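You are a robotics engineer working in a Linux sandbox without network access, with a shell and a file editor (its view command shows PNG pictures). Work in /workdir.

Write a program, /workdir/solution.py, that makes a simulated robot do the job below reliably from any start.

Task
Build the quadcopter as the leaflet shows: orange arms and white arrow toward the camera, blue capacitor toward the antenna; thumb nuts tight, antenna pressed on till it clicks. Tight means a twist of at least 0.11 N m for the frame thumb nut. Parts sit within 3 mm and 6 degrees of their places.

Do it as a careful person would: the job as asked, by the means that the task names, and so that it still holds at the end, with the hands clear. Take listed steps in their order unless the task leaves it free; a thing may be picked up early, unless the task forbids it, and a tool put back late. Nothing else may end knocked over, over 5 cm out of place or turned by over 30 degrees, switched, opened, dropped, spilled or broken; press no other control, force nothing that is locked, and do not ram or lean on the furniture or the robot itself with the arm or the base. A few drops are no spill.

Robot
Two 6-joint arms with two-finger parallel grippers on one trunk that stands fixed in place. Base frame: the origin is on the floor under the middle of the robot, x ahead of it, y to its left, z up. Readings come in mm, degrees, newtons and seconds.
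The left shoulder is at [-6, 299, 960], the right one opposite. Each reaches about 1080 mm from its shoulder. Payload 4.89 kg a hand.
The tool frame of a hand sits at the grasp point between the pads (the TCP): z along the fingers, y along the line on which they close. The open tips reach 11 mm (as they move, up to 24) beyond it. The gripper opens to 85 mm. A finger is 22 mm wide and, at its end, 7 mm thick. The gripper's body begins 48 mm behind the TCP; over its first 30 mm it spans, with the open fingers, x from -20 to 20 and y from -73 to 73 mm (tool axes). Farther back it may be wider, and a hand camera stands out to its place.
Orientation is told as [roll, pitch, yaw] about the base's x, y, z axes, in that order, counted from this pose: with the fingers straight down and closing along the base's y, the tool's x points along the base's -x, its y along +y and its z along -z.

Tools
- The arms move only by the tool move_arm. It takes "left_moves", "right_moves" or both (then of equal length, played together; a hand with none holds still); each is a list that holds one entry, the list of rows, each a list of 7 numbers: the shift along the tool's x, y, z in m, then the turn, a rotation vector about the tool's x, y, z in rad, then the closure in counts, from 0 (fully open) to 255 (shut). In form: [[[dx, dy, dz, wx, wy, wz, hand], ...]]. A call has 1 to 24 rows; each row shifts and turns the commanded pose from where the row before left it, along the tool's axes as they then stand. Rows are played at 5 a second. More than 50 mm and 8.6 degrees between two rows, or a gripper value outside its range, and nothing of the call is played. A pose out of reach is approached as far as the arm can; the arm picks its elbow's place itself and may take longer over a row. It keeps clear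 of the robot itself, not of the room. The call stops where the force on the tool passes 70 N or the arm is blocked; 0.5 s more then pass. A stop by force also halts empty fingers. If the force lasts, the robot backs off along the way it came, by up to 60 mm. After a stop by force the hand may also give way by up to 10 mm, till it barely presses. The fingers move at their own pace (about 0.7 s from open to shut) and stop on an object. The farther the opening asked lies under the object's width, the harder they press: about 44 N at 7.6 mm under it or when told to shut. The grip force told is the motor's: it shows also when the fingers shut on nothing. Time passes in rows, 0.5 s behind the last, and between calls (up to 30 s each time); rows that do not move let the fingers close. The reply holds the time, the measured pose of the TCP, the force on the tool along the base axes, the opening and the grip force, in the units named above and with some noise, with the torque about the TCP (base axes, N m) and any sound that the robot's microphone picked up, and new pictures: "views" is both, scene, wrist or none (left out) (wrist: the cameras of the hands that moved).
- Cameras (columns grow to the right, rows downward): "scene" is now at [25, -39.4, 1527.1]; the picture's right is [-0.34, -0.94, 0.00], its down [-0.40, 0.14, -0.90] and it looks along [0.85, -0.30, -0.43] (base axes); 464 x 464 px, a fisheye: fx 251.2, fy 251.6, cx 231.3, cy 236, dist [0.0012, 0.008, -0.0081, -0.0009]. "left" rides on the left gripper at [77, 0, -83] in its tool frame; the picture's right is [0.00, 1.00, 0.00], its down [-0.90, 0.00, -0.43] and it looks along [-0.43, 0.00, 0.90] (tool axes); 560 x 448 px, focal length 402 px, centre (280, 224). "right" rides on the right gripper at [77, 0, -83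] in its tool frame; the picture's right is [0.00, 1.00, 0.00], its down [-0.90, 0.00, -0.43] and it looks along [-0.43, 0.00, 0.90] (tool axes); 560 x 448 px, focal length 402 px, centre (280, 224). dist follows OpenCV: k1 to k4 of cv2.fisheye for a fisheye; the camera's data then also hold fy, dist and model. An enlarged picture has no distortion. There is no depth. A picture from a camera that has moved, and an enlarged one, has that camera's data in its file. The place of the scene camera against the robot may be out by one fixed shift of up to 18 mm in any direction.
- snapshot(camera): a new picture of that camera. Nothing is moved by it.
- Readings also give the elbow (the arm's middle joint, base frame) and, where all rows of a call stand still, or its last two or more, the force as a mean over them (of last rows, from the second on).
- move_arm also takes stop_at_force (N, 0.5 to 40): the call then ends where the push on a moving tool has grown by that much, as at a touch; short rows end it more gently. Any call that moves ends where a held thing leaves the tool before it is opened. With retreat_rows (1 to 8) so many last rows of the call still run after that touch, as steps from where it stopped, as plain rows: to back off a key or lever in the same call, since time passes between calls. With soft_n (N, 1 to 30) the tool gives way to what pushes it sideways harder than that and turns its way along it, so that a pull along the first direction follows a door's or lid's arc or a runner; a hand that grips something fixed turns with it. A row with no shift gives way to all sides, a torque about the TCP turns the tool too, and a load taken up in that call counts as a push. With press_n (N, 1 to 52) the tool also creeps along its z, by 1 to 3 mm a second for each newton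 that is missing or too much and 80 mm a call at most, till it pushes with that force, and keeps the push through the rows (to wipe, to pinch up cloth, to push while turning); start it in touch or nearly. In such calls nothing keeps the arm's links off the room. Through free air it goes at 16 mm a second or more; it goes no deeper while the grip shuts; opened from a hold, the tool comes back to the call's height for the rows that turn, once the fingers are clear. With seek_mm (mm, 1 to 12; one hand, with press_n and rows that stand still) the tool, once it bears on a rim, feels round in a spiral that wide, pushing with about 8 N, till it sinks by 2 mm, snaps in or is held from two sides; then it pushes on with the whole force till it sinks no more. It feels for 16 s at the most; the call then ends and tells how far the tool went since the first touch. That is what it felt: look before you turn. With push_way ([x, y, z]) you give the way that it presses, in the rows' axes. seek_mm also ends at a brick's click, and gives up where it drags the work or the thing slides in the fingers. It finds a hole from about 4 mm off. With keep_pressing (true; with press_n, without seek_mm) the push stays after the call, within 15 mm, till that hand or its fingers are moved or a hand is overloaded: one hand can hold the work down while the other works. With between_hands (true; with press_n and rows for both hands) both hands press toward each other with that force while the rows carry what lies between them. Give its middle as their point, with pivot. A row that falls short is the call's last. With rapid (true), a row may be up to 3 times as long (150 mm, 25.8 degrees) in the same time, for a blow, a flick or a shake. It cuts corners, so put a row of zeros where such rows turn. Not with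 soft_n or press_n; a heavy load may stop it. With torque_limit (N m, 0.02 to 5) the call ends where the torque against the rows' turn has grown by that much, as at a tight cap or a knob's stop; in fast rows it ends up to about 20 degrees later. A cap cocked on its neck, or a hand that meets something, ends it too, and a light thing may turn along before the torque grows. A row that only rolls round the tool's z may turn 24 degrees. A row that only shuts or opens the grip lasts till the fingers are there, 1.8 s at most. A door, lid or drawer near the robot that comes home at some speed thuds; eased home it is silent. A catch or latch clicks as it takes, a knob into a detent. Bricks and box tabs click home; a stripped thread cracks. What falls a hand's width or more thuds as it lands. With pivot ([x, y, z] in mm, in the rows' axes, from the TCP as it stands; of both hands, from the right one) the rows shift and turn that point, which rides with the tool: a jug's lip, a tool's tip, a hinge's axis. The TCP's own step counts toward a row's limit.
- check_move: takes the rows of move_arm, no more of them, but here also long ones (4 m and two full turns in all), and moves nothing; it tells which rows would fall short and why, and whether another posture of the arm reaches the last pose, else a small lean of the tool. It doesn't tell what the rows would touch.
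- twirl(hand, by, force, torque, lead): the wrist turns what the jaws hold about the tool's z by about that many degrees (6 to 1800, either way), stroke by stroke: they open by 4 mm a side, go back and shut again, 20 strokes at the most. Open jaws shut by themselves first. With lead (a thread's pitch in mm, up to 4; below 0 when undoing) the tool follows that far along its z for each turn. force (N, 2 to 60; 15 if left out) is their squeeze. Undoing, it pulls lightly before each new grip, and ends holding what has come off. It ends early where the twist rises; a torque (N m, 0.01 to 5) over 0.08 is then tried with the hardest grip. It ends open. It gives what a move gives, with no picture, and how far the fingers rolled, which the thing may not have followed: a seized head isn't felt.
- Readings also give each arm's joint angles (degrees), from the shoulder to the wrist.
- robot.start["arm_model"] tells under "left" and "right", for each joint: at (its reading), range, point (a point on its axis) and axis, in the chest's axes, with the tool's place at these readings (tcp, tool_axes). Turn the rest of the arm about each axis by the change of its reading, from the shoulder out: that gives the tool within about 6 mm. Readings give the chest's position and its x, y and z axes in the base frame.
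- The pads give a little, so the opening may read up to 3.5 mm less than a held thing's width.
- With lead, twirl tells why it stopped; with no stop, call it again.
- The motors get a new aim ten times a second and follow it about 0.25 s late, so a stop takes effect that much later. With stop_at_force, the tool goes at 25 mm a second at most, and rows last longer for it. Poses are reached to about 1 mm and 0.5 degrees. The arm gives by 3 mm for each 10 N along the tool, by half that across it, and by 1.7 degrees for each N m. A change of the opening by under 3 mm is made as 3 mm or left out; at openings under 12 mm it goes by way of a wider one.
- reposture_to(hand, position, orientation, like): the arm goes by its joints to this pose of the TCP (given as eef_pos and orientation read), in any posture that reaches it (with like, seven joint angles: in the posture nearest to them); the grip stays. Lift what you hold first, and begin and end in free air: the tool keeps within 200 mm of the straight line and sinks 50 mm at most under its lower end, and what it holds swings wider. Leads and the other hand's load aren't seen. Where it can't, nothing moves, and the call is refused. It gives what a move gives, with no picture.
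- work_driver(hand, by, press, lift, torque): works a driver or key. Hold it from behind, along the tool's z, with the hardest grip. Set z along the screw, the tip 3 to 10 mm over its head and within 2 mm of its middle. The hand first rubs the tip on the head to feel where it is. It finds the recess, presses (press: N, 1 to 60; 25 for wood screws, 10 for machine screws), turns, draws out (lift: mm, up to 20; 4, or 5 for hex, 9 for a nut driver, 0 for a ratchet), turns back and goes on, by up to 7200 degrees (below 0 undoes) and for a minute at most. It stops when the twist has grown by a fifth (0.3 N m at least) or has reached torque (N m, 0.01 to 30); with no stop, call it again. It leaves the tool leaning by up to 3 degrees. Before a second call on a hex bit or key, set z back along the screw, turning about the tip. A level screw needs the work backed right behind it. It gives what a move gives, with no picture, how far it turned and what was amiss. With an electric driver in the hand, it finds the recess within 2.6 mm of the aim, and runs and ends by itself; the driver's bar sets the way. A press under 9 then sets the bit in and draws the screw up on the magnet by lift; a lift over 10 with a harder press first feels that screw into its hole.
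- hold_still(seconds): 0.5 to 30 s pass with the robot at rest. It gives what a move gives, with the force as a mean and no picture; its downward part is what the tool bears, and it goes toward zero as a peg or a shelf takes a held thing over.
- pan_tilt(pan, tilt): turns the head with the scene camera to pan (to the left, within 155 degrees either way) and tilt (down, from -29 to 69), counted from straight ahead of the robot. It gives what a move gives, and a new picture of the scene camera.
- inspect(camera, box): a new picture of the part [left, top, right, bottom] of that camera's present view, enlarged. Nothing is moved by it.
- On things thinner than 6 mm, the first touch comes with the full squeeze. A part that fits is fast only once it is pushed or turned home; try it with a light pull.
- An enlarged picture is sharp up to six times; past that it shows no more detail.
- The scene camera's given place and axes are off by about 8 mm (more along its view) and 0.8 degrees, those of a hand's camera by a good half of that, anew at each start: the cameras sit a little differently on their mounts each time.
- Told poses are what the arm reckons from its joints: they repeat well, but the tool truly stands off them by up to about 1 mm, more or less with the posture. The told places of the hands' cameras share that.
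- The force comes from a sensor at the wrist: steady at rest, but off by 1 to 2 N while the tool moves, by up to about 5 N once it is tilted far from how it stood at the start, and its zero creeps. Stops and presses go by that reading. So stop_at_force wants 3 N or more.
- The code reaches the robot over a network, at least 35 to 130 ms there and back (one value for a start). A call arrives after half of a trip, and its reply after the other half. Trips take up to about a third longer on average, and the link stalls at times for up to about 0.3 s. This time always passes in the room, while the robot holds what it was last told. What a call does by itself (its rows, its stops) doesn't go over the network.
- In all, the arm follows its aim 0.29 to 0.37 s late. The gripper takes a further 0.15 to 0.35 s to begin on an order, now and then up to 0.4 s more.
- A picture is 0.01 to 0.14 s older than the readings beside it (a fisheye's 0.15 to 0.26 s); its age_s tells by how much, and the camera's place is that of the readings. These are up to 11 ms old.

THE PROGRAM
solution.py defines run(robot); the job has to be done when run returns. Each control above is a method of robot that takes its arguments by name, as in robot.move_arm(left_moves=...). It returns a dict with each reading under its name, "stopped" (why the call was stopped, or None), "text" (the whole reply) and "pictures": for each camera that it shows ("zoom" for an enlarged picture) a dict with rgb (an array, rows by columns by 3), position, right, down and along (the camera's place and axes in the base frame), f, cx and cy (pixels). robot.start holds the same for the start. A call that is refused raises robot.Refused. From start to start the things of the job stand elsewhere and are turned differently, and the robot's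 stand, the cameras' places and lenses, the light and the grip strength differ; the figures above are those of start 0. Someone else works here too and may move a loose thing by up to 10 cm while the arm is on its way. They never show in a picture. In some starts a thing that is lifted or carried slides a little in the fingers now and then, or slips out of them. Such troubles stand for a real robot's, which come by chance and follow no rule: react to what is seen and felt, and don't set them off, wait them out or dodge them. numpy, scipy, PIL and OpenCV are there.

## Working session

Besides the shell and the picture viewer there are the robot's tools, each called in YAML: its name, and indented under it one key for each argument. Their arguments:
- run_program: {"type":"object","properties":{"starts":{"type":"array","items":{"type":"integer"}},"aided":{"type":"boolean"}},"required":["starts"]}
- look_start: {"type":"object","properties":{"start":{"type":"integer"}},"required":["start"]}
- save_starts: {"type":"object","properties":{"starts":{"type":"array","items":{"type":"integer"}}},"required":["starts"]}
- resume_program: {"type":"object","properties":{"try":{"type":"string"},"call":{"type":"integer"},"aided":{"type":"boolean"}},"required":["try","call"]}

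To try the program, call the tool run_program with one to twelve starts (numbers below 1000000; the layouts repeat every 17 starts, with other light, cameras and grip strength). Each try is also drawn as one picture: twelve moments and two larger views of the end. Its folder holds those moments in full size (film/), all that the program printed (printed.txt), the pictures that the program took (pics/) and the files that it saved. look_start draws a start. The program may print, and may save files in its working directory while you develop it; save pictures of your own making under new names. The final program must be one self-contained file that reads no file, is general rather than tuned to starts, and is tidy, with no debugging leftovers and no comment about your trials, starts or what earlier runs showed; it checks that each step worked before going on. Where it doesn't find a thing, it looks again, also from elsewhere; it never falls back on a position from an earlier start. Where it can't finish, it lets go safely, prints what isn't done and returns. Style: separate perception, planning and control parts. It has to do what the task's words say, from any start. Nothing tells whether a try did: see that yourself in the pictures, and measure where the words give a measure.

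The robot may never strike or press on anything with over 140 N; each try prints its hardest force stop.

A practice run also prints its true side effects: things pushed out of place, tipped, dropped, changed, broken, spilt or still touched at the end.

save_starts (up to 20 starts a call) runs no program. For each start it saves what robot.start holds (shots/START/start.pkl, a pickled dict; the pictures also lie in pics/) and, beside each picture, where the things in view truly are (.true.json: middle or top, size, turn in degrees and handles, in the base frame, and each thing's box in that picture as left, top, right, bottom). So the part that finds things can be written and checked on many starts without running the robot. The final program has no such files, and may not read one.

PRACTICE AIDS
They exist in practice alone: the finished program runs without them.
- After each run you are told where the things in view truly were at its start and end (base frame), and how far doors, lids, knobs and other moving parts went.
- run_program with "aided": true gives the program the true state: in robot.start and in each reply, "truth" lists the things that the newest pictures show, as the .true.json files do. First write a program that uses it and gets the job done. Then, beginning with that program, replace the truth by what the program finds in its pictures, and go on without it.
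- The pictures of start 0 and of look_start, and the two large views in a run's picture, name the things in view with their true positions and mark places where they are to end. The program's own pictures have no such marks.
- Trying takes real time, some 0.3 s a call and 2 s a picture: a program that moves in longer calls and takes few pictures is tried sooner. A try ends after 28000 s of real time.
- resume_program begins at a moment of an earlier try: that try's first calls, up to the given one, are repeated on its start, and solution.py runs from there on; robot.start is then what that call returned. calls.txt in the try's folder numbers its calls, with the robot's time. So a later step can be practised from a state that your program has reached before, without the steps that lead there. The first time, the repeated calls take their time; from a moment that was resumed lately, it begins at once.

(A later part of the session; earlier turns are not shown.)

View /workdir/runs/023_start1/film.png

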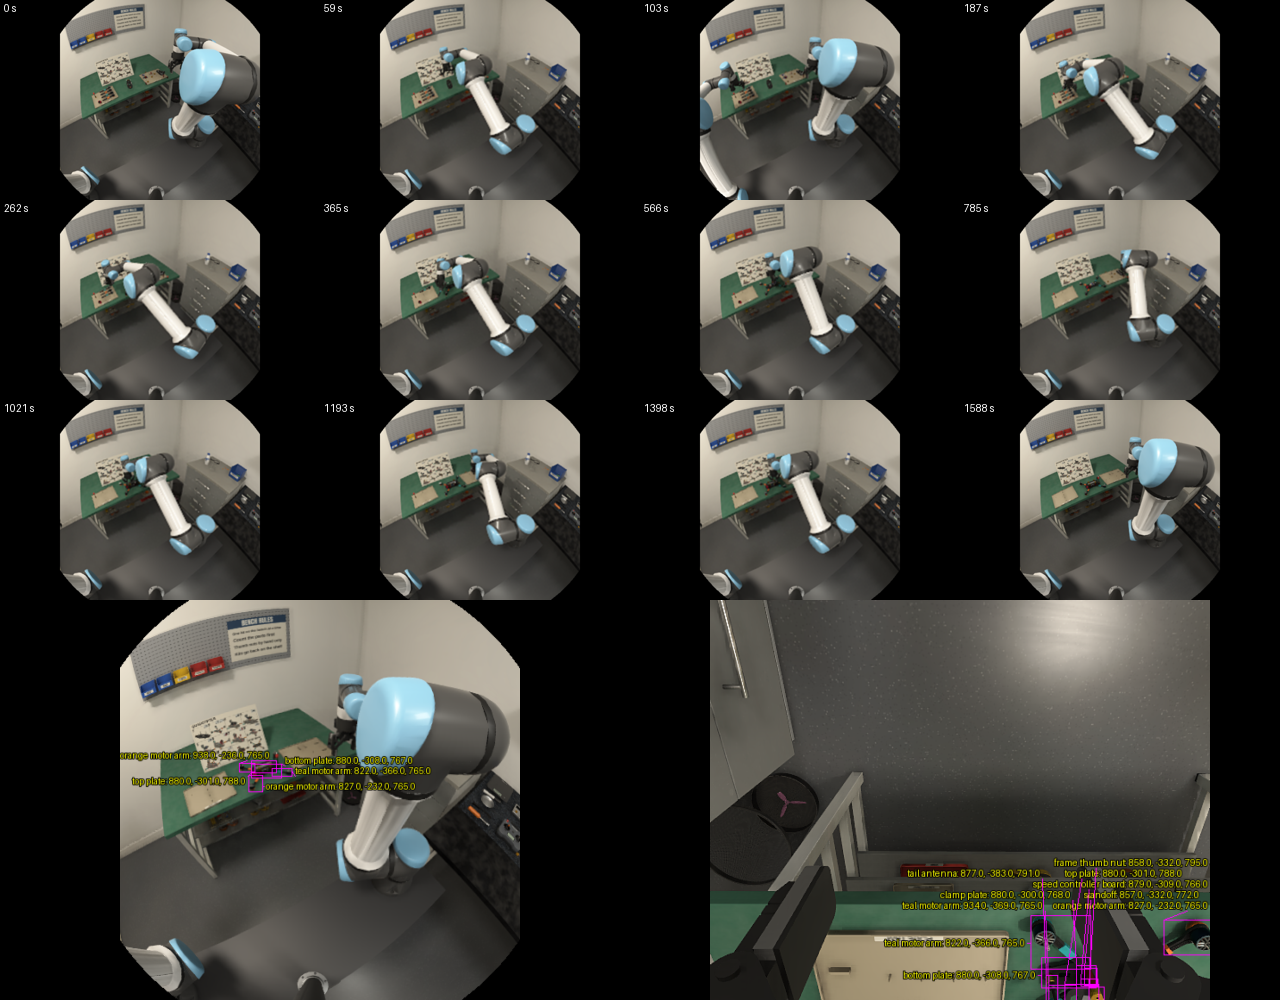

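```bash
cd /workdir; cat runs/023_start1/printed.txt; ls runs/023_start1 | grep -v "^o0"; grep -h "tighten\|press\|final\|insert thumb\|insert ant" runs/023_start[017]/log.txt | cut -c1-260; grep stroke runs/023_start0/log.txt | head -9 | cut -c1-170
```

```text
Trying again: the right arm did not get there (stopped in row 4 (right hand): the held thing left the tool; the commanded pose is now the measured one).
Trying again: the right arm did not get there (stopped in row 5 (right hand): the held thing left the tool; the commanded pose is now the measured one).
Trying again: there is no way to grip the thumb nut.
The quadcopter is built.
calls.txt
film
film.png
log.txt
pics
printed.txt
replies.pkl
shows.pkl
solution.py
state_1.pkl
state_10.pkl
state_11.pkl
state_12.pkl
state_13.pkl
state_14.pkl
state_15.pkl
state_16.pkl
state_17.pkl
state_18.pkl
state_2.pkl
state_3.pkl
state_4.pkl
state_5.pkl
state_6.pkl
state_7.pkl
state_8.pkl
state_9.pkl
state_survey.pkl
#480  insert thumb nut 0 True at 3.40 [-0.06 -0.32 3.44 | -0.03 -0.05 -0.40] [ 0.4 -0.3  1. ]
#512   tighten [0.   0.1  0.14 0.15 0.18 0.16 0.19 0.24] -0.01 0.06 [-1.2 -0.5  5.4] 17.20
#545  insert thumb nut 0 True at 4.01 [-0.07 0.20 3.96 | 0.02 0.06 0.41] [0.1 0.1 1. ]
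#576   tighten [0.   0.12 0.11 0.14 0.16 0.19 0.2 ] -0.02 -0.11 [-1.7 -0.5  6.7] 17.20
#619  insert thumb nut 0 True at 3.91 [0.19 -0.17 3.88 | -0.14 -0.12 -0.00] [ 0.1 -0.2  0.5]
#649   tighten [0.   0.13 0.15 0.17 0.18 0.26] -0.03 0.27 [-1.3 -0.5  7.1] 17.20
#693  insert thumb nut 0 True at 3.81 [0.10 0.08 3.90 | 0.16 0.15 -0.20] [ 0.3 -0.1  0.5]
#724   tighten [0.   0.06 0.07 0.15 0.17 0.2  0.21] -0.03 -0.10 [-2.  -0.5  7.5] 18.50
#769  insert antenna 0 True at -0.11 [0.37 0.26 -0.17 | 0.24 -0.07 0.37] [-0.5 -0.4  0.1]
#770   press  834.40 [-0.9  0.1  2.4]
#771   press  834.30 [-1.4 -0.4  6. ]
#772   press  834.20 [-1.7 -0.1  8. ]
#773   press  834.20 [-0.9 -0.4  9.8]
#774   press  834.10 [-1.4 -0.2 13.4]
#775   press  834.00 [-1.6 -0.5 15.1]
#776   press snap 833.10 [-1.8 -0.6 17.7]
#784  final [('orange motor arm', [0.6, 0.74]), ('orange motor arm', [0.66, 0.82]), ('teal motor arm', [0.91, 0.71]), ('teal motor arm', [0.91, 0.86]), ('top plate', [0.59, 0.7]), ('thumb nut', [0.75, 0.9]), ('thumb nut', [0.83, 0.85]), ('thumb nut', [0.85, 0.
#544  insert thumb nut 0 True at 3.46 [-0.04 0.26 3.45 | 0.09 0.03 -0.00] [0.3 0.4 0.5]
#574   tighten [0.   0.1  0.13 0.15 0.19 0.21] -0.01 -0.30 [-1.2 -0.3  4.9] 17.30
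#599  insert thumb nut 0 True at 4.08 [0.42 -0.40 4.05 | 0.12 -0.19 0.36] [-0.3  0.7  1.4]
#634   tighten [0.   0.05 0.07 0.07 0.1  0.09 0.1  0.16 0.16 0.18 0.22] -0.01 -0.41 [-2.3 -0.4  7. ] 17.30
#658  insert thumb nut 0 True at 4.25 [0.12 0.21 4.23 | -0.14 0.01 -0.16] [-0.1  0.5  1.1]
#688   tighten [0.   0.08 0.11 0.15 0.17 0.21] 0.00 -0.14 [-2.   0.   5.6] 17.30
#750  insert thumb nut 0 True at 4.25 [0.11 -0.04 4.31 | -0.34 0.08 -0.28] [ 0.  -1.   0.7]
#780   tighten [0.   0.12 0.16 0.17 0.2  0.26] -0.02 0.09 [-2.3 -0.4  8.4] 17.30
#828  insert antenna 0 True at 0.07 [0.14 -0.65 0.01 | -0.15 0.09 -0.02] [-0.7  0.2  1.5]
#829   press  834.37 [-0.9  0.2  3. ]
#830   press  834.27 [-1.5  0.3  6.6]
#831   press  834.27 [-2.   0.1  8.6]
#832   press  834.17 [-2.2  0.1 12.5]
#833   press  834.17 [-1.3 -0.4 13.5]
#834   press  834.07 [-2.6  0.1 15.9]
#835   press snap 833.17 [-3.7 -0.4 17.4]
#843  final [('orange motor arm', [0.54, 0.88]), ('orange motor arm', [0.68, 0.88]), ('teal motor arm', [0.93, 0.74]), ('teal motor arm', [0.89, 0.89]), ('top plate', [0.58, 0.69]), ('thumb nut', [0.7, 0.9]), ('thumb nut', [0.82, 0.86]), ('thumb nut', [0.84, 0
#498  insert thumb nut 0 True at 4.06 [-0.13 -0.12 4.05 | 0.41 0.13 0.06] [ 0.3 -0.6  0.8]
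#529   tighten [0.   0.11 0.15 0.14 0.18 0.19 0.24] 0.00 0.41 [-2.5 -1.2  8.4] 17.10
#555  insert thumb nut 0 True at 3.20 [-0.70 0.23 3.18 | -0.06 0.09 -0.08] [0.1 0.1 0.3]
#589   tighten [0.   0.05 0.07 0.08 0.08 0.14 0.1  0.15 0.18 0.2 ] 0.01 -0.47 [-2.3 -2.   5.7] 17.10
#628  insert thumb nut 0 True at 3.39 [0.03 -0.21 3.40 | 0.03 0.23 -0.32] [ 0.1 -0.1  0.3]
#663   tighten [0.   0.05 0.03 0.06 0.08 0.08 0.1  0.16 0.16 0.18 0.23] 0.00 -0.71 [-2.1 -0.6  5.8] 17.10
#705  insert thumb nut 0 True at 3.94 [0.07 0.09 3.97 | -0.26 0.07 -0.01] [-0.7 -0.2  0.6]
#736   tighten [0.   0.1  0.13 0.13 0.14 0.19 0.22] -0.01 -0.12 [-2.5 -1.2  5.4] 17.10
#780  insert antenna 0 True at 0.22 [1.21 -0.33 0.15 | -0.26 -0.37 0.37] [-0.8 -0.3  0.2]
#781   press  833.40 [-1.  -0.2  2.1]
#782   press  833.30 [-1.5 -0.8  5.8]
#783   press  833.20 [-1.6 -0.5  7.9]
#784   press  833.20 [-1.7  0.   9.5]
#785   press  833.10 [-2.2 -0.4 13.5]
#786   press snap 831.90 [-1.5 -3.  13.2]
#794  final [('orange motor arm', [0.85, 0.76]), ('orange motor arm', [0.85, 0.81]), ('teal motor arm', [0.82, 0.96]), ('teal motor arm', [0.79, 0.97]), ('top plate', [0.59, 0.67]), ('thumb nut', [0.86, 0.89]), ('thumb nut', [0.75, 0.9]), ('thumb nut', [0.71, 
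#481   stroke 162  1.66 [-2.7  1.2  4.7] -0.02 18.00
#484   stroke 491  2.56 [-1.3  0.4  4.5] -0.01 17.20
#487   stroke 821  2.36 [-0.5 -0.5  1.9] 0.01 18.00
#490   stroke 1151  1.06 [ 0.1 -0.3  3.3] 0.00 18.00
#493   stroke 1482  0.66 [-0.2 -0.6  2. ] -0.02 16.80
#496   stroke 1811  -0.64 [-0.5  0.1  1.9] 0.00 18.00
#499   stroke 2141  -0.24 [-1.  -0.2  4.1] 0.04 18.50
#502   stroke 2167 stopped in row 4 (right hand): the torque grew by the amount asked; th 0.56 [-0.5 -0.4  0. ] -0.10 17.20
#546   stroke 166  2.29 [-3.7  0.5  4.8] 0.02 17.20
```

```bash
cd /workdir; wc -l src/*.py; ls runs | tail -20; ls dev
```

```text
   124 src/a_geometry.py
   267 src/b_shapes.py
   178 src/bb_kinds.py
   284 src/c_vision.py
   183 src/cc_finding.py
    60 src/ce_fixtures.py
   275 src/d_bench.py
    67 src/e_kinematics.py
   291 src/f_planning.py
   193 src/g_control.py
   115 src/h_looking.py
   199 src/i_handling.py
   116 src/j_job.py
  2352 total
016_start0
017_start0
018_start1
018_start6
018_start7
018_start9
019_start2
019_start3
019_start4
019_start5
020_start2
021_start2
022_start0
022_start1
022_start4
022_start7
023_start0
023_start1
023_start4
023_start7
all17.py
ba0.py
begin.py
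cal0.pkl
cal0b.pkl
cal0c.pkl
devtools.py
dimfit.py
dimfit2.py
draw.py
explore_lib.py
left0.pkl
lg.sh
lib.py
look.py
lying_0.pkl
lying_1.pkl
m.py
mont.py
off.py
par.sh
right0.pkl
rl.py
rp.py
shades.pkl
st.py
state_in.py
sub.py
sv.py
t1.py
t10.py
t11.py
t12.py
t13.py
t14.py
t15.py
t16.py
t17.py
t18.py
t19.py
t2.py
t20.py
t21.py
t22.py
t23.py
t24.py
t25.py
t26.py
t27.py
t28.py
t29.py
t3.py
t30.py
t31.py
t32.py
t33.py
t4.py
t5.py
t6.py
t7.py
t8.py
t9.py
x1.py
x2.py
x3.py
x4.py
x5.py
x6.py
x7.py
x8.py
```

```bash
cd /workdir; cat src/a_geometry.py src/b_shapes.py src/bb_kinds.py
```

```text
"""Builds the quadcopter of the leaflet with a two-armed robot.

The right hand does all the fitting; the left hand passes over the parts that the right cannot reach.
Lengths are in mm, angles in degrees, poses are 4 x 4 matrices in the robot's base frame.

Sections: geometry, shapes of the parts, perception, planning, control, the job.
"""
import itertools
from collections import Counter
from dataclasses import dataclass, field, replace
from functools import cached_property, lru_cache

import cv2
import numpy as np
from scipy import ndimage
from scipy.linalg import block_diag
from scipy.spatial import ConvexHull
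from scipy.spatial.transform import Rotation


class Trouble(Exception):
    """A step did not go as planned; it may be tried again."""


class Impasse(Exception):
    """The job cannot be taken any further."""


# ======================================================================================================
# Geometry
# ======================================================================================================

UP = np.array([0.0, 0.0, 1.0])
FINGERS_DOWN = np.diag([-1.0, 1.0, -1.0, 1.0])


def pose(position=(0, 0, 0), rotation=None):
    result = np.eye(4)
    result[:3, 3] = position
    if rotation is not None:
        result[:3, :3] = rotation
    return result


def shift(x=0.0, y=0.0, z=0.0):
    return pose((x, y, z))


def raised(frame, height):
    return shift(z=height) @ frame


def turn(axis, degrees):
    """A turn about the axis named 'x', 'y' or 'z'."""
    i, j = {"x": (1, 2), "y": (2, 0), "z": (0, 1)}[axis]
    cos, sin = np.cos(np.radians(degrees)), np.sin(np.radians(degrees))
    result = np.eye(4)
    result[i, i], result[i, j], result[j, i], result[j, j] = cos, -sin, sin, cos
    return result


def spun(frame, point, degrees):
    """The frame, turned about the upright line through one of its points."""
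    pivot = shift(*place(frame, point))
    return pivot @ turn("z", degrees) @ inverse(pivot) @ frame


def from_vector(radians):
    return Rotation.from_rotvec(radians).as_matrix()


def to_vector(rotation):
    return Rotation.from_matrix(rotation[:3, :3]).as_rotvec()


def inverse(frame):
    return pose(-frame[:3, :3].T @ frame[:3, 3], frame[:3, :3].T)


def place(frame, points):
    """Points given in a frame, expressed in that frame's parent."""
    return np.asarray(points, float) @ frame[:3, :3].T + frame[:3, 3]


def place_all(frames, points):
    return points @ frames[:, :3, :3].transpose(0, 2, 1) + frames[:, None, :3, 3]


def unit(vectors):
    return vectors / np.maximum(np.linalg.norm(vectors, axis=-1, keepdims=True), 1e-12)


def heading(frame):
    return np.degrees(np.arctan2(frame[..., 1, 0], frame[..., 0, 0]))


def lean(frame):
    """The angle between the frame's z axis and straight up."""
    return np.degrees(np.arccos(np.clip(frame[2, 2], -1, 1)))


def distance(a, b):
    return float(np.linalg.norm(a[:3, 3] - b[:3, 3]))


def angle_between(a, b):
    return float(np.degrees(np.linalg.norm(to_vector(a[:3, :3].T @ b[:3, :3]))))


def blend(a, b, share):
    """The pose that lies this share of the way from a to b."""
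    rotation = a[:3, :3] @ from_vector(share * to_vector(a[:3, :3].T @ b[:3, :3]))
    return pose(a[:3, 3] + share * (b[:3, 3] - a[:3, 3]), rotation)


def aligning(source, target):
    """The smallest rotation that takes one direction to another."""
    axis = np.cross(source, target)
    return from_vector(unit(axis) * np.arctan2(np.linalg.norm(axis), source @ target))


def levelled(frame):
    """The frame, tipped by the least that sets its z axis straight up."""
    return pose(frame[:3, 3], aligning(frame[:3, 2], UP) @ frame[:3, :3])


# ======================================================================================================
# Shapes: every thing is a set of convex, coloured pieces
# ======================================================================================================

TABLE_Z = 740.0
TRAY_FLOOR = 4.0
CORNERS = [(1, 1), (1, -1), (-1, -1), (-1, 1)]
STUDS = [(32.0 * a, 21.0 * b) for a, b in CORNERS]
STACK_PINS = [(15.25 * a, 15.25 * b) for a, b in CORNERS]
CAMERA_PINS = [(62.0, 11.5), (62.0, -11.5)]
SOCKET = (-82.0, 0.0)
MOTOR = (105.0, 0.0)
STUD_TOP = 55.0
PEG_SPACING = 15.0


class Piece:
    """A convex solid of one colour. Holes are convex outlines that run through it along z."""

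    def __init__(self, vertices, colour, holes=(), traced=True):
        self.vertices = np.asarray(vertices, float)
        self.colour = colour
        self.holes = [np.asarray(hole, float) for hole in holes]
        self.traced = traced and colour != "metal"
        hull = ConvexHull(self.vertices)
        self.triangles = self.vertices[hull.simplices]
        self.planes = np.unique(hull.equations.round(5), axis=0)
        self.hole_planes = [ConvexHull(hole).equations for hole in self.holes]
        self.low, self.high = self.vertices.min(0), self.vertices.max(0)
        self.centre = (self.low + self.high) / 2
        self.radius = np.linalg.norm(self.vertices - self.centre, axis=1).max()

    def moved(self, frame, traced=True):
        """The piece at another pose, which has to be upright if the piece has holes."""
        holes = [place(frame, at_height(hole, 0))[:, :2] for hole in self.holes]
        return Piece(place(frame, self.vertices), self.colour, holes, self.traced and traced)

    def entry(self, origin, rays):
        """How far along each unit ray the piece is met; infinite where it is missed."""
        result = np.full(len(rays), np.inf)
        offset = self.centre - origin
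        near = np.flatnonzero((rays @ offset) ** 2 >= offset @ offset - self.radius ** 2)
        if not len(near):
            return result
        rays = rays[near]
        slope = rays @ self.planes[:, :3].T
        slope[np.abs(slope) < 1e-9] = 1e-9
        reach = -(self.planes[:, :3] @ origin + self.planes[:, 3]) / slope
        enters = np.where(slope < 0, reach, -np.inf).max(1)
        hit = (enters < np.where(slope > 0, reach, np.inf).min(1)) & (enters > 0)
        for planes in self.hole_planes:
            through = hit.copy()
            for z in (self.low[2], self.high[2]):
                spot = origin[:2] + rays[:, :2] * ((z - origin[2]) / (rays[:, 2:] + 1e-12))
                through &= (spot @ planes[:, :2].T + planes[:, 2]).max(1) < 0
            hit &= ~through
        result[near[hit]] = enters[hit]
        return result

    def surface(self, spacing):
        """Points spread over the piece's faces."""
        points = [self.vertices]
        for a, b, c in self.triangles:
            steps = int(max(np.linalg.norm(b - a), np.linalg.norm(c - a), np.linalg.norm(c - b)) / spacing) + 1
            u, v = np.mgrid[:steps + 1, :steps + 1].reshape(2, -1) / steps
            inside = u + v <= 1 + 1e-9
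            points.append(a + u[inside, None] * (b - a) + v[inside, None] * (c - a))
        return thinned(np.vstack(points), spacing * 0.7)


def thinned(points, spacing):
    cells = (points / spacing).round().astype(np.int64) @ (1, 1 << 20, 1 << 40)
    return points[np.unique(cells, return_index=True)[1]]


def circle(diameter, at=(0, 0), sides=20, start=0.0):
    angles = np.radians(start + np.arange(sides) * 360 / sides)
    return np.asarray(at) + diameter / 2 * np.c_[np.cos(angles), np.sin(angles)]


def rectangle(x0, x1, y0, y1):
    return np.array([(x0, y0), (x1, y0), (x1, y1), (x0, y1)], float)


def mirrored(upper_half):
    """A counter-clockwise outline from its corners with y > 0, listed from front to back."""
    upper_half = np.asarray(upper_half, float)
    return np.vstack([upper_half, upper_half[::-1] * (1, -1)])


def rounded(outline, cut):
    """The outline with each corner bent round, from that far before it to that far behind it."""
    points = []
    cuts = np.broadcast_to(cut, len(outline))
    for before, corner, after, size in zip(np.roll(outline, 1, 0), outline, np.roll(outline, -1, 0), cuts):
        a, b = corner + size * unit(before - corner), corner + size * unit(after - corner)
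        points += [(1 - t) ** 2 * a + 2 * t * (1 - t) * corner + t ** 2 * b for t in (0, 1 / 3, 2 / 3, 1)]
    return np.array(points)


def at_height(outline, z):
    return np.c_[outline, np.full(len(outline), float(z))]


def slab(outline, z0, z1, colour, holes=(), traced=True):
    return Piece(np.vstack([at_height(outline, z0), at_height(outline, z1)]), colour, holes, traced)


def box(x0, x1, y0, y1, z0, z1, colour, traced=True):
    return slab(rectangle(x0, x1, min(y0, y1), max(y0, y1)), z0, z1, colour, traced=traced)


def turned(profile, colour, at=(0, 0), traced=True):
    """A round piece from its (diameter, height) pairs."""
    return Piece(np.vstack([at_height(circle(d, at), z) for d, z in profile]), colour, traced=traced)


def bore(diameter, z, at=(0, 0)):
    """The dark mouth of a deep hole in a face at height z."""
    return turned([(diameter, z - 0.02), (diameter, z + 0.02)], "bore", at)


def arrow(tail, neck, tip, shaft, head, z, colour):
    return [box(tail, neck, -shaft / 2, shaft / 2, z, z + 0.15, colour),
            slab(np.array([(neck, -head / 2), (tip, 0), (neck, head / 2)]), z, z + 0.15, colour)]


def bottom_plate_pieces():
    outline = rounded(mirrored([(78, 17.95), (40, 28.9), (-40, 28.9), (-92.9, 9.95)]), 6.9)
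    windows = [rounded(rectangle(-8.1, 8.1, -9.1, 9.1), 4.2), rounded(rectangle(-68.1, -49.9, -5.1, 5.1), 4.2)]
    pieces = [slab(outline, 8.8, 10.8, "black", windows)] + arrow(49, 56, 63.1, 3.4, 9.9, 11.1, "orange")
    for x, y in STUDS:
        peg = (x - np.sign(x) * PEG_SPACING / 2 ** 0.5, y - np.sign(y) * PEG_SPACING / 2 ** 0.5)
        pieces += [turned([(14, 0), (14, 8.8)], "black", (x, y), traced=False),
                   turned([(4, 11), (4, 43.2)], "metal", (x, y)),
                   turned([(4.06, 43.2), (4.06, STUD_TOP - 1.2), (1.9, STUD_TOP)], "steel", (x, y)),
                   turned([(4, 11), (4, 14.3), (2, 15.6)], "metal", peg)]
    pieces += [turned([(3.6, 11), (3.6, 21.5), (1.6, 23)], "metal", at) for at in CAMERA_PINS]
    return pieces + [turned([(14, 0), (14, 8.8)], "black", (-80, 0), traced=False),
                     slab(circle(11, SOCKET, 6, 30), 11.1, 14.8, "gold"),
                     turned([(6, 14.8), (6, 21.8), (4.6, 22.8)], "gold", SOCKET)]


def motor_arm_pieces(colour):
    root = rounded(mirrored([(34.1, 5.45), (10, 6.35), (-20.35, 6.35)]), [0.1, 5, 4.4, 4.4, 5, 0.1])
    sleeve = [at_height(rectangle(34.1, 61.9, -6.15, 6.15), z) for z in (0.25, 6.95)]
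    return [slab(root, 0.25, 4.75, "black", [circle(4.55), circle(4.55, (-PEG_SPACING, 0))]),
            box(20, 34.1, -3.3, 3.3, 4.75, 7, "black"),
            Piece(np.vstack(sleeve + [at_height(rectangle(34.7, 61.3, -5.55, 5.55), 7.7)]), colour),
            slab(rectangle(61.9, 80.9, -5.65, 5.65), 0.25, 4.75, "black"), box(61.9, 92, -3.3, 3.3, 4.75, 7, "black"),
            slab(np.vstack([[(80.9, 5.65), (80.9, -5.65)], circle(28.7, MOTOR)]), 0.25, 4.75, "black"),
            turned([(18, -11), (27.5, -1), (27.5, 0.25)], colour, MOTOR, traced=False),
            turned([(27.8, 4.75), (27.8, 20.4), (26, 21.1)], "black", MOTOR),
            turned([(25, 21.1), (24, 21.6)], "metal", MOTOR), turned([(5, 21.6), (5, 38)], "metal", MOTOR)]


def clamp_plate_pieces():
    holes = [circle(4.45, at) for at in STUDS] + [circle(16.2)]
    pieces = [slab(rounded(rectangle(-40.9, 40.9, -28.9, 28.9), 8.8), 0.2, 2.3, "black", holes)]
    for at in STACK_PINS:
        pieces += [slab(circle(5.9, at, 6), 2.5, 5.5, "steel"),
                   turned([(3, 5.5), (3, 22.5), (1.4, 24)], "metal", at)]
    return pieces


def grommets(colour):
    pieces = []
    for at in STACK_PINS:
        pieces += [turned([(6.5, 0), (7.25, 1.2), (7.25, 3.2)], colour, at, traced=False),
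                   turned([(7.25, 4.9), (7.25, 6.9), (6.5, 8)], colour, at), bore(3.8, 8, at)]
    return pieces


def speed_controller_pieces():
    can = turned([(8.7, 0), (9.7, 0.6), (9.7, 14.7), (8.7, 15.3)], "blue")
    return grommets("purple") + [
        slab(rounded(rectangle(-20.9, 20.9, -20.9, 20.9), 3.8), 3.3, 4.9, "green"),
        box(-10.4, 10.4, -16.9, 16.9, 4.9, 7.9, "red"), box(-11, 11, -17, 17, 0.2, 3.3, "black", traced=False),
        box(-11.5, 11.5, 17.5, 20.9, 4.9, 5, "metal"), box(-11.5, 11.5, -20.9, -17.5, 4.9, 5, "metal"),
        box(-23, -19, -2.5, 2.5, 4.9, 6, "metal"), can.moved(shift(-38.2, 0, 5.1) @ turn("y", 90))]


def flight_controller_pieces():
    return grommets("yellow") + arrow(2, 10, 18, 3.9, 11.2, 4.95, "white") + [
        slab(rounded(rectangle(-19.45, 19.45, -19.45, 19.45), 4), 3.3, 4.95, "blue"),
        box(-10, 0, -5, 5, 4.95, 6, "black"), box(-17, -11.8, -8.2, 8.2, 4.95, 5.5, "metal"),
        box(-6, 6, 14, 18.9, 4.95, 7.85, "white"), box(-4.4, 4.4, -19.3, -12.3, 4.95, 8, "metal"),
        box(-11, 11, -15, 15, 0.2, 3.3, "black", traced=False)]


def nose_camera_pieces():
    lens = turned([(13.5, -1), (16, 4), (16, 8.6), (12, 11.3)], "black")
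    pieces = [box(-9.9, 7.6, -16, 16, 0, 4.8, "crimson"), box(-8.9, 4.8, -9.4, 9.4, 4.8, 24.6, "black"),
              lens.moved(shift(6, 0, 16.3) @ turn("y", 75))]
    for side in (1, -1):
        pieces += [slab(rounded(rectangle(-10, 6.9, *sorted((9.4 * side, 16 * side))), 1.2), 4.8, 24, "crimson"),
                   bore(4.3, 24, (0, 11.6 * side))]
    return pieces


def standoff_pieces():
    return [turned([(10.2, 0), (11, 0.5), (11, 27.5), (10.2, 28)], "red")]


def top_plate_pieces():
    outline = rounded(mirrored([(67.9, 16.9), (40, 28.9), (-40, 28.9), (-67.9, 16.9)]), 6.8)
    holes = [circle(4.45, at) for at in STUDS]
    holes += [rounded(rectangle(-10.9, 10.9, y - 1.6, y + 1.6), 1.2) for y in (22.5, -22.5)]
    holes += [rounded(rectangle(x - 4.55, x + 4.55, -8.05, 8.05), 3.2) for x in (56.4, -56.4)]
    return [slab(outline, 0.2, 2.3, "black", holes), box(-45.8, 45.8, -9.9, 9.9, 2.5, 3.75, "grey")]


def nut_pieces():
    return [turned([(13, 0), (13, 2.8)], "gold"), turned([(17.9, 2.8), (17.9, 11.9)], "gold"),
            bore(4.15, 11.9), bore(4.15, 0)]


def antenna_pieces():
    return [turned([(12.5, 0), (12.5, 9)], "gold"), turned([(12, 9), (12, 18), (6, 20)], "black"),
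            turned([(5.1, 20), (5.1, 53)], "black"),
            turned([(6.3, 53), (17.7, 57.4), (17.7, 69.9), (14.6, 72)], "red")]


def tray_pieces(length, ribs, pegs=()):
    """A tray whose x axis points away from the robot, with its label at the near side."""
    a, b, rim = 112, length / 2, 10.5
    pieces = [slab(rounded(rectangle(-a, a, -b, b), 8), 0, TRAY_FLOOR, "tray"),
              box(-104, -94, -46, 46, TRAY_FLOOR, TRAY_FLOOR + 0.2, "metal")]
    pieces += [box(4 - a, a - 4, side * (b - 3.5), side * b, TRAY_FLOOR, rim, "tray") for side in (1, -1)]
    pieces += [box(x, x + 3.5, 4 - b, b - 4, TRAY_FLOOR, rim, "tray") for x in (-a, a - 3.5)]
    pieces += [box(x - p, x + p, y - q, y + q, TRAY_FLOOR, top, "tray") for x, y, p, q, top in ribs]
    return pieces + [turned([(4, TRAY_FLOOR), (4, 16)], "tray", at) for at in pegs]


def leaflet_pieces():
    """The standing leaflet, with its origin in the middle of its lower front edge."""
    return [Piece([(x, y, z) for y in (210, -210) for x, z in ((0, 0), (120, 265), (193, 0))], "white")]


FINGER_WIDTH = 22.0
FULLY_OPEN = 85.2


def fingertip(opening):
    """How far the fingers' ends lie beyond the TCP."""
    return float(np.interp(opening, [0, 11, 18.5, 32.5, 45, 58.5, 72.5, 85.2],
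                           [24.3, 24.6, 24.5, 23.6, 21.9, 19.6, 15.7, 11.1]))


def hand_pieces(opening, closing_to=None):
    """The gripper in its tool frame: two pads, their links, and the housings of the drive and the camera.
    With closing_to, the pads fill the room that they sweep."""
    half, edge = opening / 2, FINGER_WIDTH / 2
    closing_to = opening if closing_to is None else closing_to
    pads, links = [], []
    for side in (1, -1):
        def level(x, inner, outer, z):
            return [(a * x, side * y, z) for a in (1, -1) for y in (inner, outer)]
        tip, root = fingertip(closing_to), fingertip(opening) - 37
        pads.append(Piece(level(edge, closing_to / 2, half + 7, tip) + level(edge, closing_to / 2, half + 14, root),
                          "hand"))
        links.append(Piece(level(14, half + 2, half + 17, root) + level(20, half + 2, half + 31, root - 22)
                           + level(20, 5, half / 2 + 52, -78), "hand"))
    return pads + links + [box(-38, 38, -44, 44, -150, -62, "hand"), box(38, 105, -28, 28, -125, -62, "hand"),
                           turned([(125, -300), (125, -140)], "hand")]


class Shape:
    """Pieces that belong together."""

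    def __init__(self, pieces):
        self.pieces = pieces
        self.vertices = np.vstack([piece.vertices for piece in pieces])
        self.low, self.high = self.vertices.min(0), self.vertices.max(0)
        self.centre = (self.low + self.high) / 2
        self.radius = np.linalg.norm(self.vertices - self.centre, axis=1).max()

    @cached_property
    def skin(self):
        return thinned(np.vstack([piece.surface(1.2) for piece in self.pieces]), 0.8)

    @cached_property
    def rough_skin(self):
        return thinned(self.skin, 4.0)


@dataclass(eq=False)
class Body:
    """A shape at a pose."""
    shape: Shape
    pose: np.ndarray

    @property
    def pieces(self):
        return self.shape.pieces

    @property
    def centre(self):
        return place(self.pose, self.shape.centre)

    def at(self, new_pose):
        return Body(self.shape, new_pose)

    def vertices(self):
        return place(self.pose, self.shape.vertices)

    def crossed_by(self, origin, rays):
        """Whether any of the unit rays, given in the body's frame, comes near it."""
        offset = self.shape.centre - origin
        return bool(((rays @ offset) ** 2 >= offset @ offset - self.shape.radius ** 2).any())


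# ======================================================================================================
# The kit: how each part is gripped, how it may lie, and where it goes
# ======================================================================================================

@dataclass(eq=False)
class Grip:
    tool: np.ndarray    # the tool's pose in the part's frame
    width: float
    cost: float
    fits: bool          # whether the part can be fitted with it, or only moved
    plunge: float       # how much farther the fingers go down if they meet nothing


def grips(width, spots, tilts=(0, 15, 30), sides=(0, 180), frame=np.eye(4), fits=True, deepest=np.inf):
    """Grips that close along the y axis of a frame on the part. Each spot is the x and z of the fingertips and
    a cost. The hand may lean by the tilts in the plane of its pads, with its camera on either side.
    Thin parts need all the depth there is: beside them the fingers feel their way down to the deepest z."""
    found = []
    for (x, z, cost), side, tilt in itertools.product(spots, sides, sorted({*tilts, *(-t for t in tilts)})):
        tips = frame @ shift(x, 0, z + 6 * np.sin(np.radians(abs(tilt)))) @ turn("z", side)
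        tool = tips @ turn("y", tilt) @ FINGERS_DOWN @ shift(z=-fingertip(width))
        awkward = abs(tilt) / 12 + (tilt < 0) * 0.3 + (side != 0) * 0.7
        found.append(Grip(tool, width, cost + awkward, fits, max(z - deepest, 0)))
    return found


def from_above(tools):
    """Whether the hand stands steeply enough to keep off the bench."""
    return -tools[:, 2, 2] > np.cos(np.radians(57))


class Kind(Shape):
    """A kind of part. Turns are the moves that leave it looking and fitting the same; rests are the ways in
    which it can lie on a flat floor, the proper one first; slide is how far it goes down over its pins;
    perch is how high above the floor it may be expected, for parts that lie on ribs or on other parts;
    foot is the point about which it may rock as it lies."""

    def __init__(self, name, pieces, key_colour, grip_list=(), slide=0.0, turns=(np.eye(4),), rests=(np.eye(4),),
                 perch=0.0, foot=None):
        super().__init__(pieces)
        self.name, self.key_colour, self.grips = name, key_colour, grip_list
        self.slide, self.perch, self.foot = slide, perch, foot
        self.turns = np.array(turns)
        self.rests = [raised(rest, -place(rest, self.vertices)[:, 2].min()) for rest in rests]
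        self.round = len(turns) > 2
        self.key = Shape([piece for piece in pieces if piece.colour == key_colour and piece.traced])

    def grips_at(self, rest):
        """The grips that come from above when the part lies in this way."""
        return [grip for grip in self.grips if from_above(rest @ self.turns @ grip.tool).any()]

    def turned_like(self, frame, model):
        """Of the poses that look the same as this one, the one that is nearest to the model."""
        return min(frame @ self.turns, key=lambda option: angle_between(option, model))


HALF_TURNS = [np.eye(4), turn("z", 180)]
ROUND = [turn("z", angle) for angle in range(0, 360, 15)]
SHALLOW, STEEP = (0, 10, 20, 30), (0, 15, 30, 45)
BOARD_SPOTS = [(x, z, abs(x) / 6 + cost) for x in (0, 7, -7) for z, cost in ((1, 0), (3.2, 1))]
PLATE_SPOTS = [(x, z, abs(x) / 15 + cost) for x in (0, 12, -12, 25, -25) for z, cost in ((-3, 0), (0.9, 1), (3.2, 3))]


SIDES = [turn("x", 90), turn("x", -90)]


def motor_arm(colour):
    held = grips(12.4, [(48, -3, 0), (48, 0.8, 0.8)]) + grips(12, [(72, -2, 2.5), (24, 0.8, 2.5)])
    for spin in ROUND[::2]:
        held += grips(28, [(0, 11, 3)], STEEP, [0], shift(*MOTOR) @ spin, fits=False)
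    for side in SIDES:
        held += grips(7.4, [(48, -4, 0), (55, 0, 1)], STEEP, frame=shift(z=4) @ side, fits=False)
    return Kind(f"{colour} motor arm", motor_arm_pieces(colour), colour, held, slide=44, foot=(*MOTOR, -11),
                rests=[turn("y", -5.4), np.eye(4), *(turn("y", -3.7) @ side for side in SIDES)])


BOTTOM_PLATE = Kind("bottom plate", bottom_plate_pieces(), "black", grips(58, [(0, 4, 0), (0, 7, 1)], STEEP))
ORANGE_ARM, TEAL_ARM = motor_arm("orange"), motor_arm("teal")
CLAMP_PLATE = Kind("clamp plate", clamp_plate_pieces(), "black",
                   grips(33.5, [(13, 9, 0)], STEEP) + grips(33.5, [(13, 9, 0)], STEEP, frame=turn("z", 90), fits=False),
                   slide=39, turns=HALF_TURNS, perch=9)
SPEED_CONTROLLER = Kind("speed controller", speed_controller_pieces(), "red",
                        grips(42, BOARD_SPOTS, SHALLOW, deepest=-2), slide=18.5)
FLIGHT_CONTROLLER = Kind("flight controller", flight_controller_pieces(), "blue",
                         grips(39, BOARD_SPOTS, SHALLOW, deepest=-2)
                         + grips(39, BOARD_SPOTS, SHALLOW, frame=turn("z", 90), fits=False, deepest=-2), slide=10.5)
NOSE_CAMERA = Kind("nose camera", nose_camera_pieces(), "crimson",
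                   grips(32, [(-1.5, 6, 0), (-1.5, 11, 0.4), (3, 11, 1)], STEEP)
                   + grips(28.5, [(0, 6, 2)], STEEP, frame=shift(4.2) @ turn("z", 90), fits=False)
                   + grips(32, [(-12, -5, 0)], frame=turn("y", 90), fits=False)
                   + [grip for side in SIDES for grip in grips(24.6, [(-2, -5, 0)], frame=shift(z=12.3) @ side, fits=False)],
                   slide=12, rests=[np.eye(4), turn("y", -90), *SIDES])
STANDOFF = Kind("standoff", standoff_pieces(), "red",
                grips(10.5, [(0, 13, 0), (0, 19, 0.8), (5, 15, 1), (-5, 15, 1)], STEEP, [0])
                + grips(10.5, [(3.3, 8, 1), (-3.3, 8, 1)], [45], [0], fits=False)
                + grips(10.5, [(-14, -3.5, 0)], sides=[0], frame=turn("y", 90), fits=False), slide=36.5,
                turns=ROUND + [shift(z=28) @ turn("x", 180) @ spin for spin in ROUND],
                rests=[np.eye(4), turn("y", 90)])
TOP_PLATE = Kind("top plate", top_plate_pieces(), "black", grips(58, PLATE_SPOTS, SHALLOW, [0], deepest=-5),
                 slide=8.5, turns=HALF_TURNS, perch=9)
NUT = Kind("thumb nut", nut_pieces(), "gold",
           grips(17, [(0, 3, 0)], [0], [0])
           + grips(17, [(x, z, 0.1 + abs(x) / 6 + (z - 3) / 3) for x in (0, 4, -4, 7.5, -7.5) for z in (3, 6)],
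                   (0, 12, 24, 36), [0], fits=False),
           slide=6, turns=ROUND)
ANTENNA = Kind("antenna", antenna_pieces(), "red",
               grips(17.6, [(0, 53, 0)], (0, 15), [0]) + grips(17.6, [(0, 53, 0), (2, 54, 0.5), (-2, 54, 0.5)], (30, 45), [0], fits=False)
               + grips(17.6, [(-63, -5, 0)], frame=turn("y", 90), fits=False),
               slide=8, turns=ROUND, rests=[np.eye(4), turn("y", 87.5)])

ARM_TRAY = Kind("arm tray", tray_pieces(270, [(x, -4.5, 14, 3.5, 15) for x in (-67.5, -17.5, 32.5, 82.5)]), "tray")
PLATE_TRAY = Kind("plate tray", tray_pieces(280, [(56, y, 17.5, 3.5, 13) for y in (14, -24.5)]
                                            + [(x, -106, 3.5, 20, 13) for x in (-30, 40)],
                                            [(-25.5, y) for y in (107.5, 61, 14.5, -31)]), "tray")
LEAFLET = Kind("leaflet", leaflet_pieces(), "white")

# The steps of the leaflet: each part with its seat in the bottom plate's frame.
LEAFLET_STEPS = [
    *[(ORANGE_ARM if x > 0 else TEAL_ARM, shift(x, y, 11) @ turn("z", np.sign(y) * (45 if x > 0 else 135)))
      for x, y in STUDS],
    (CLAMP_PLATE, shift(z=16)),
    (SPEED_CONTROLLER, shift(z=21.5)),
    (FLIGHT_CONTROLLER, shift(z=29.5)),
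    (NOSE_CAMERA, shift(CAMERA_PINS[0][0], 0, 11)),
    *[(STANDOFF, shift(x, y, 18.5)) for x, y in STUDS],
    (TOP_PLATE, shift(z=46.5)),
    *[(NUT, shift(*STUDS[corner], 49)) for corner in (0, 2, 1, 3)],
    (ANTENNA, shift(*SOCKET, 15)),
]
KIT = Counter([BOTTOM_PLATE] + [kind for kind, _ in LEAFLET_STEPS])
FINISHED_DRONE = Shape(BOTTOM_PLATE.pieces + [p.moved(seat) for kind, seat in LEAFLET_STEPS for p in kind.pieces])
```

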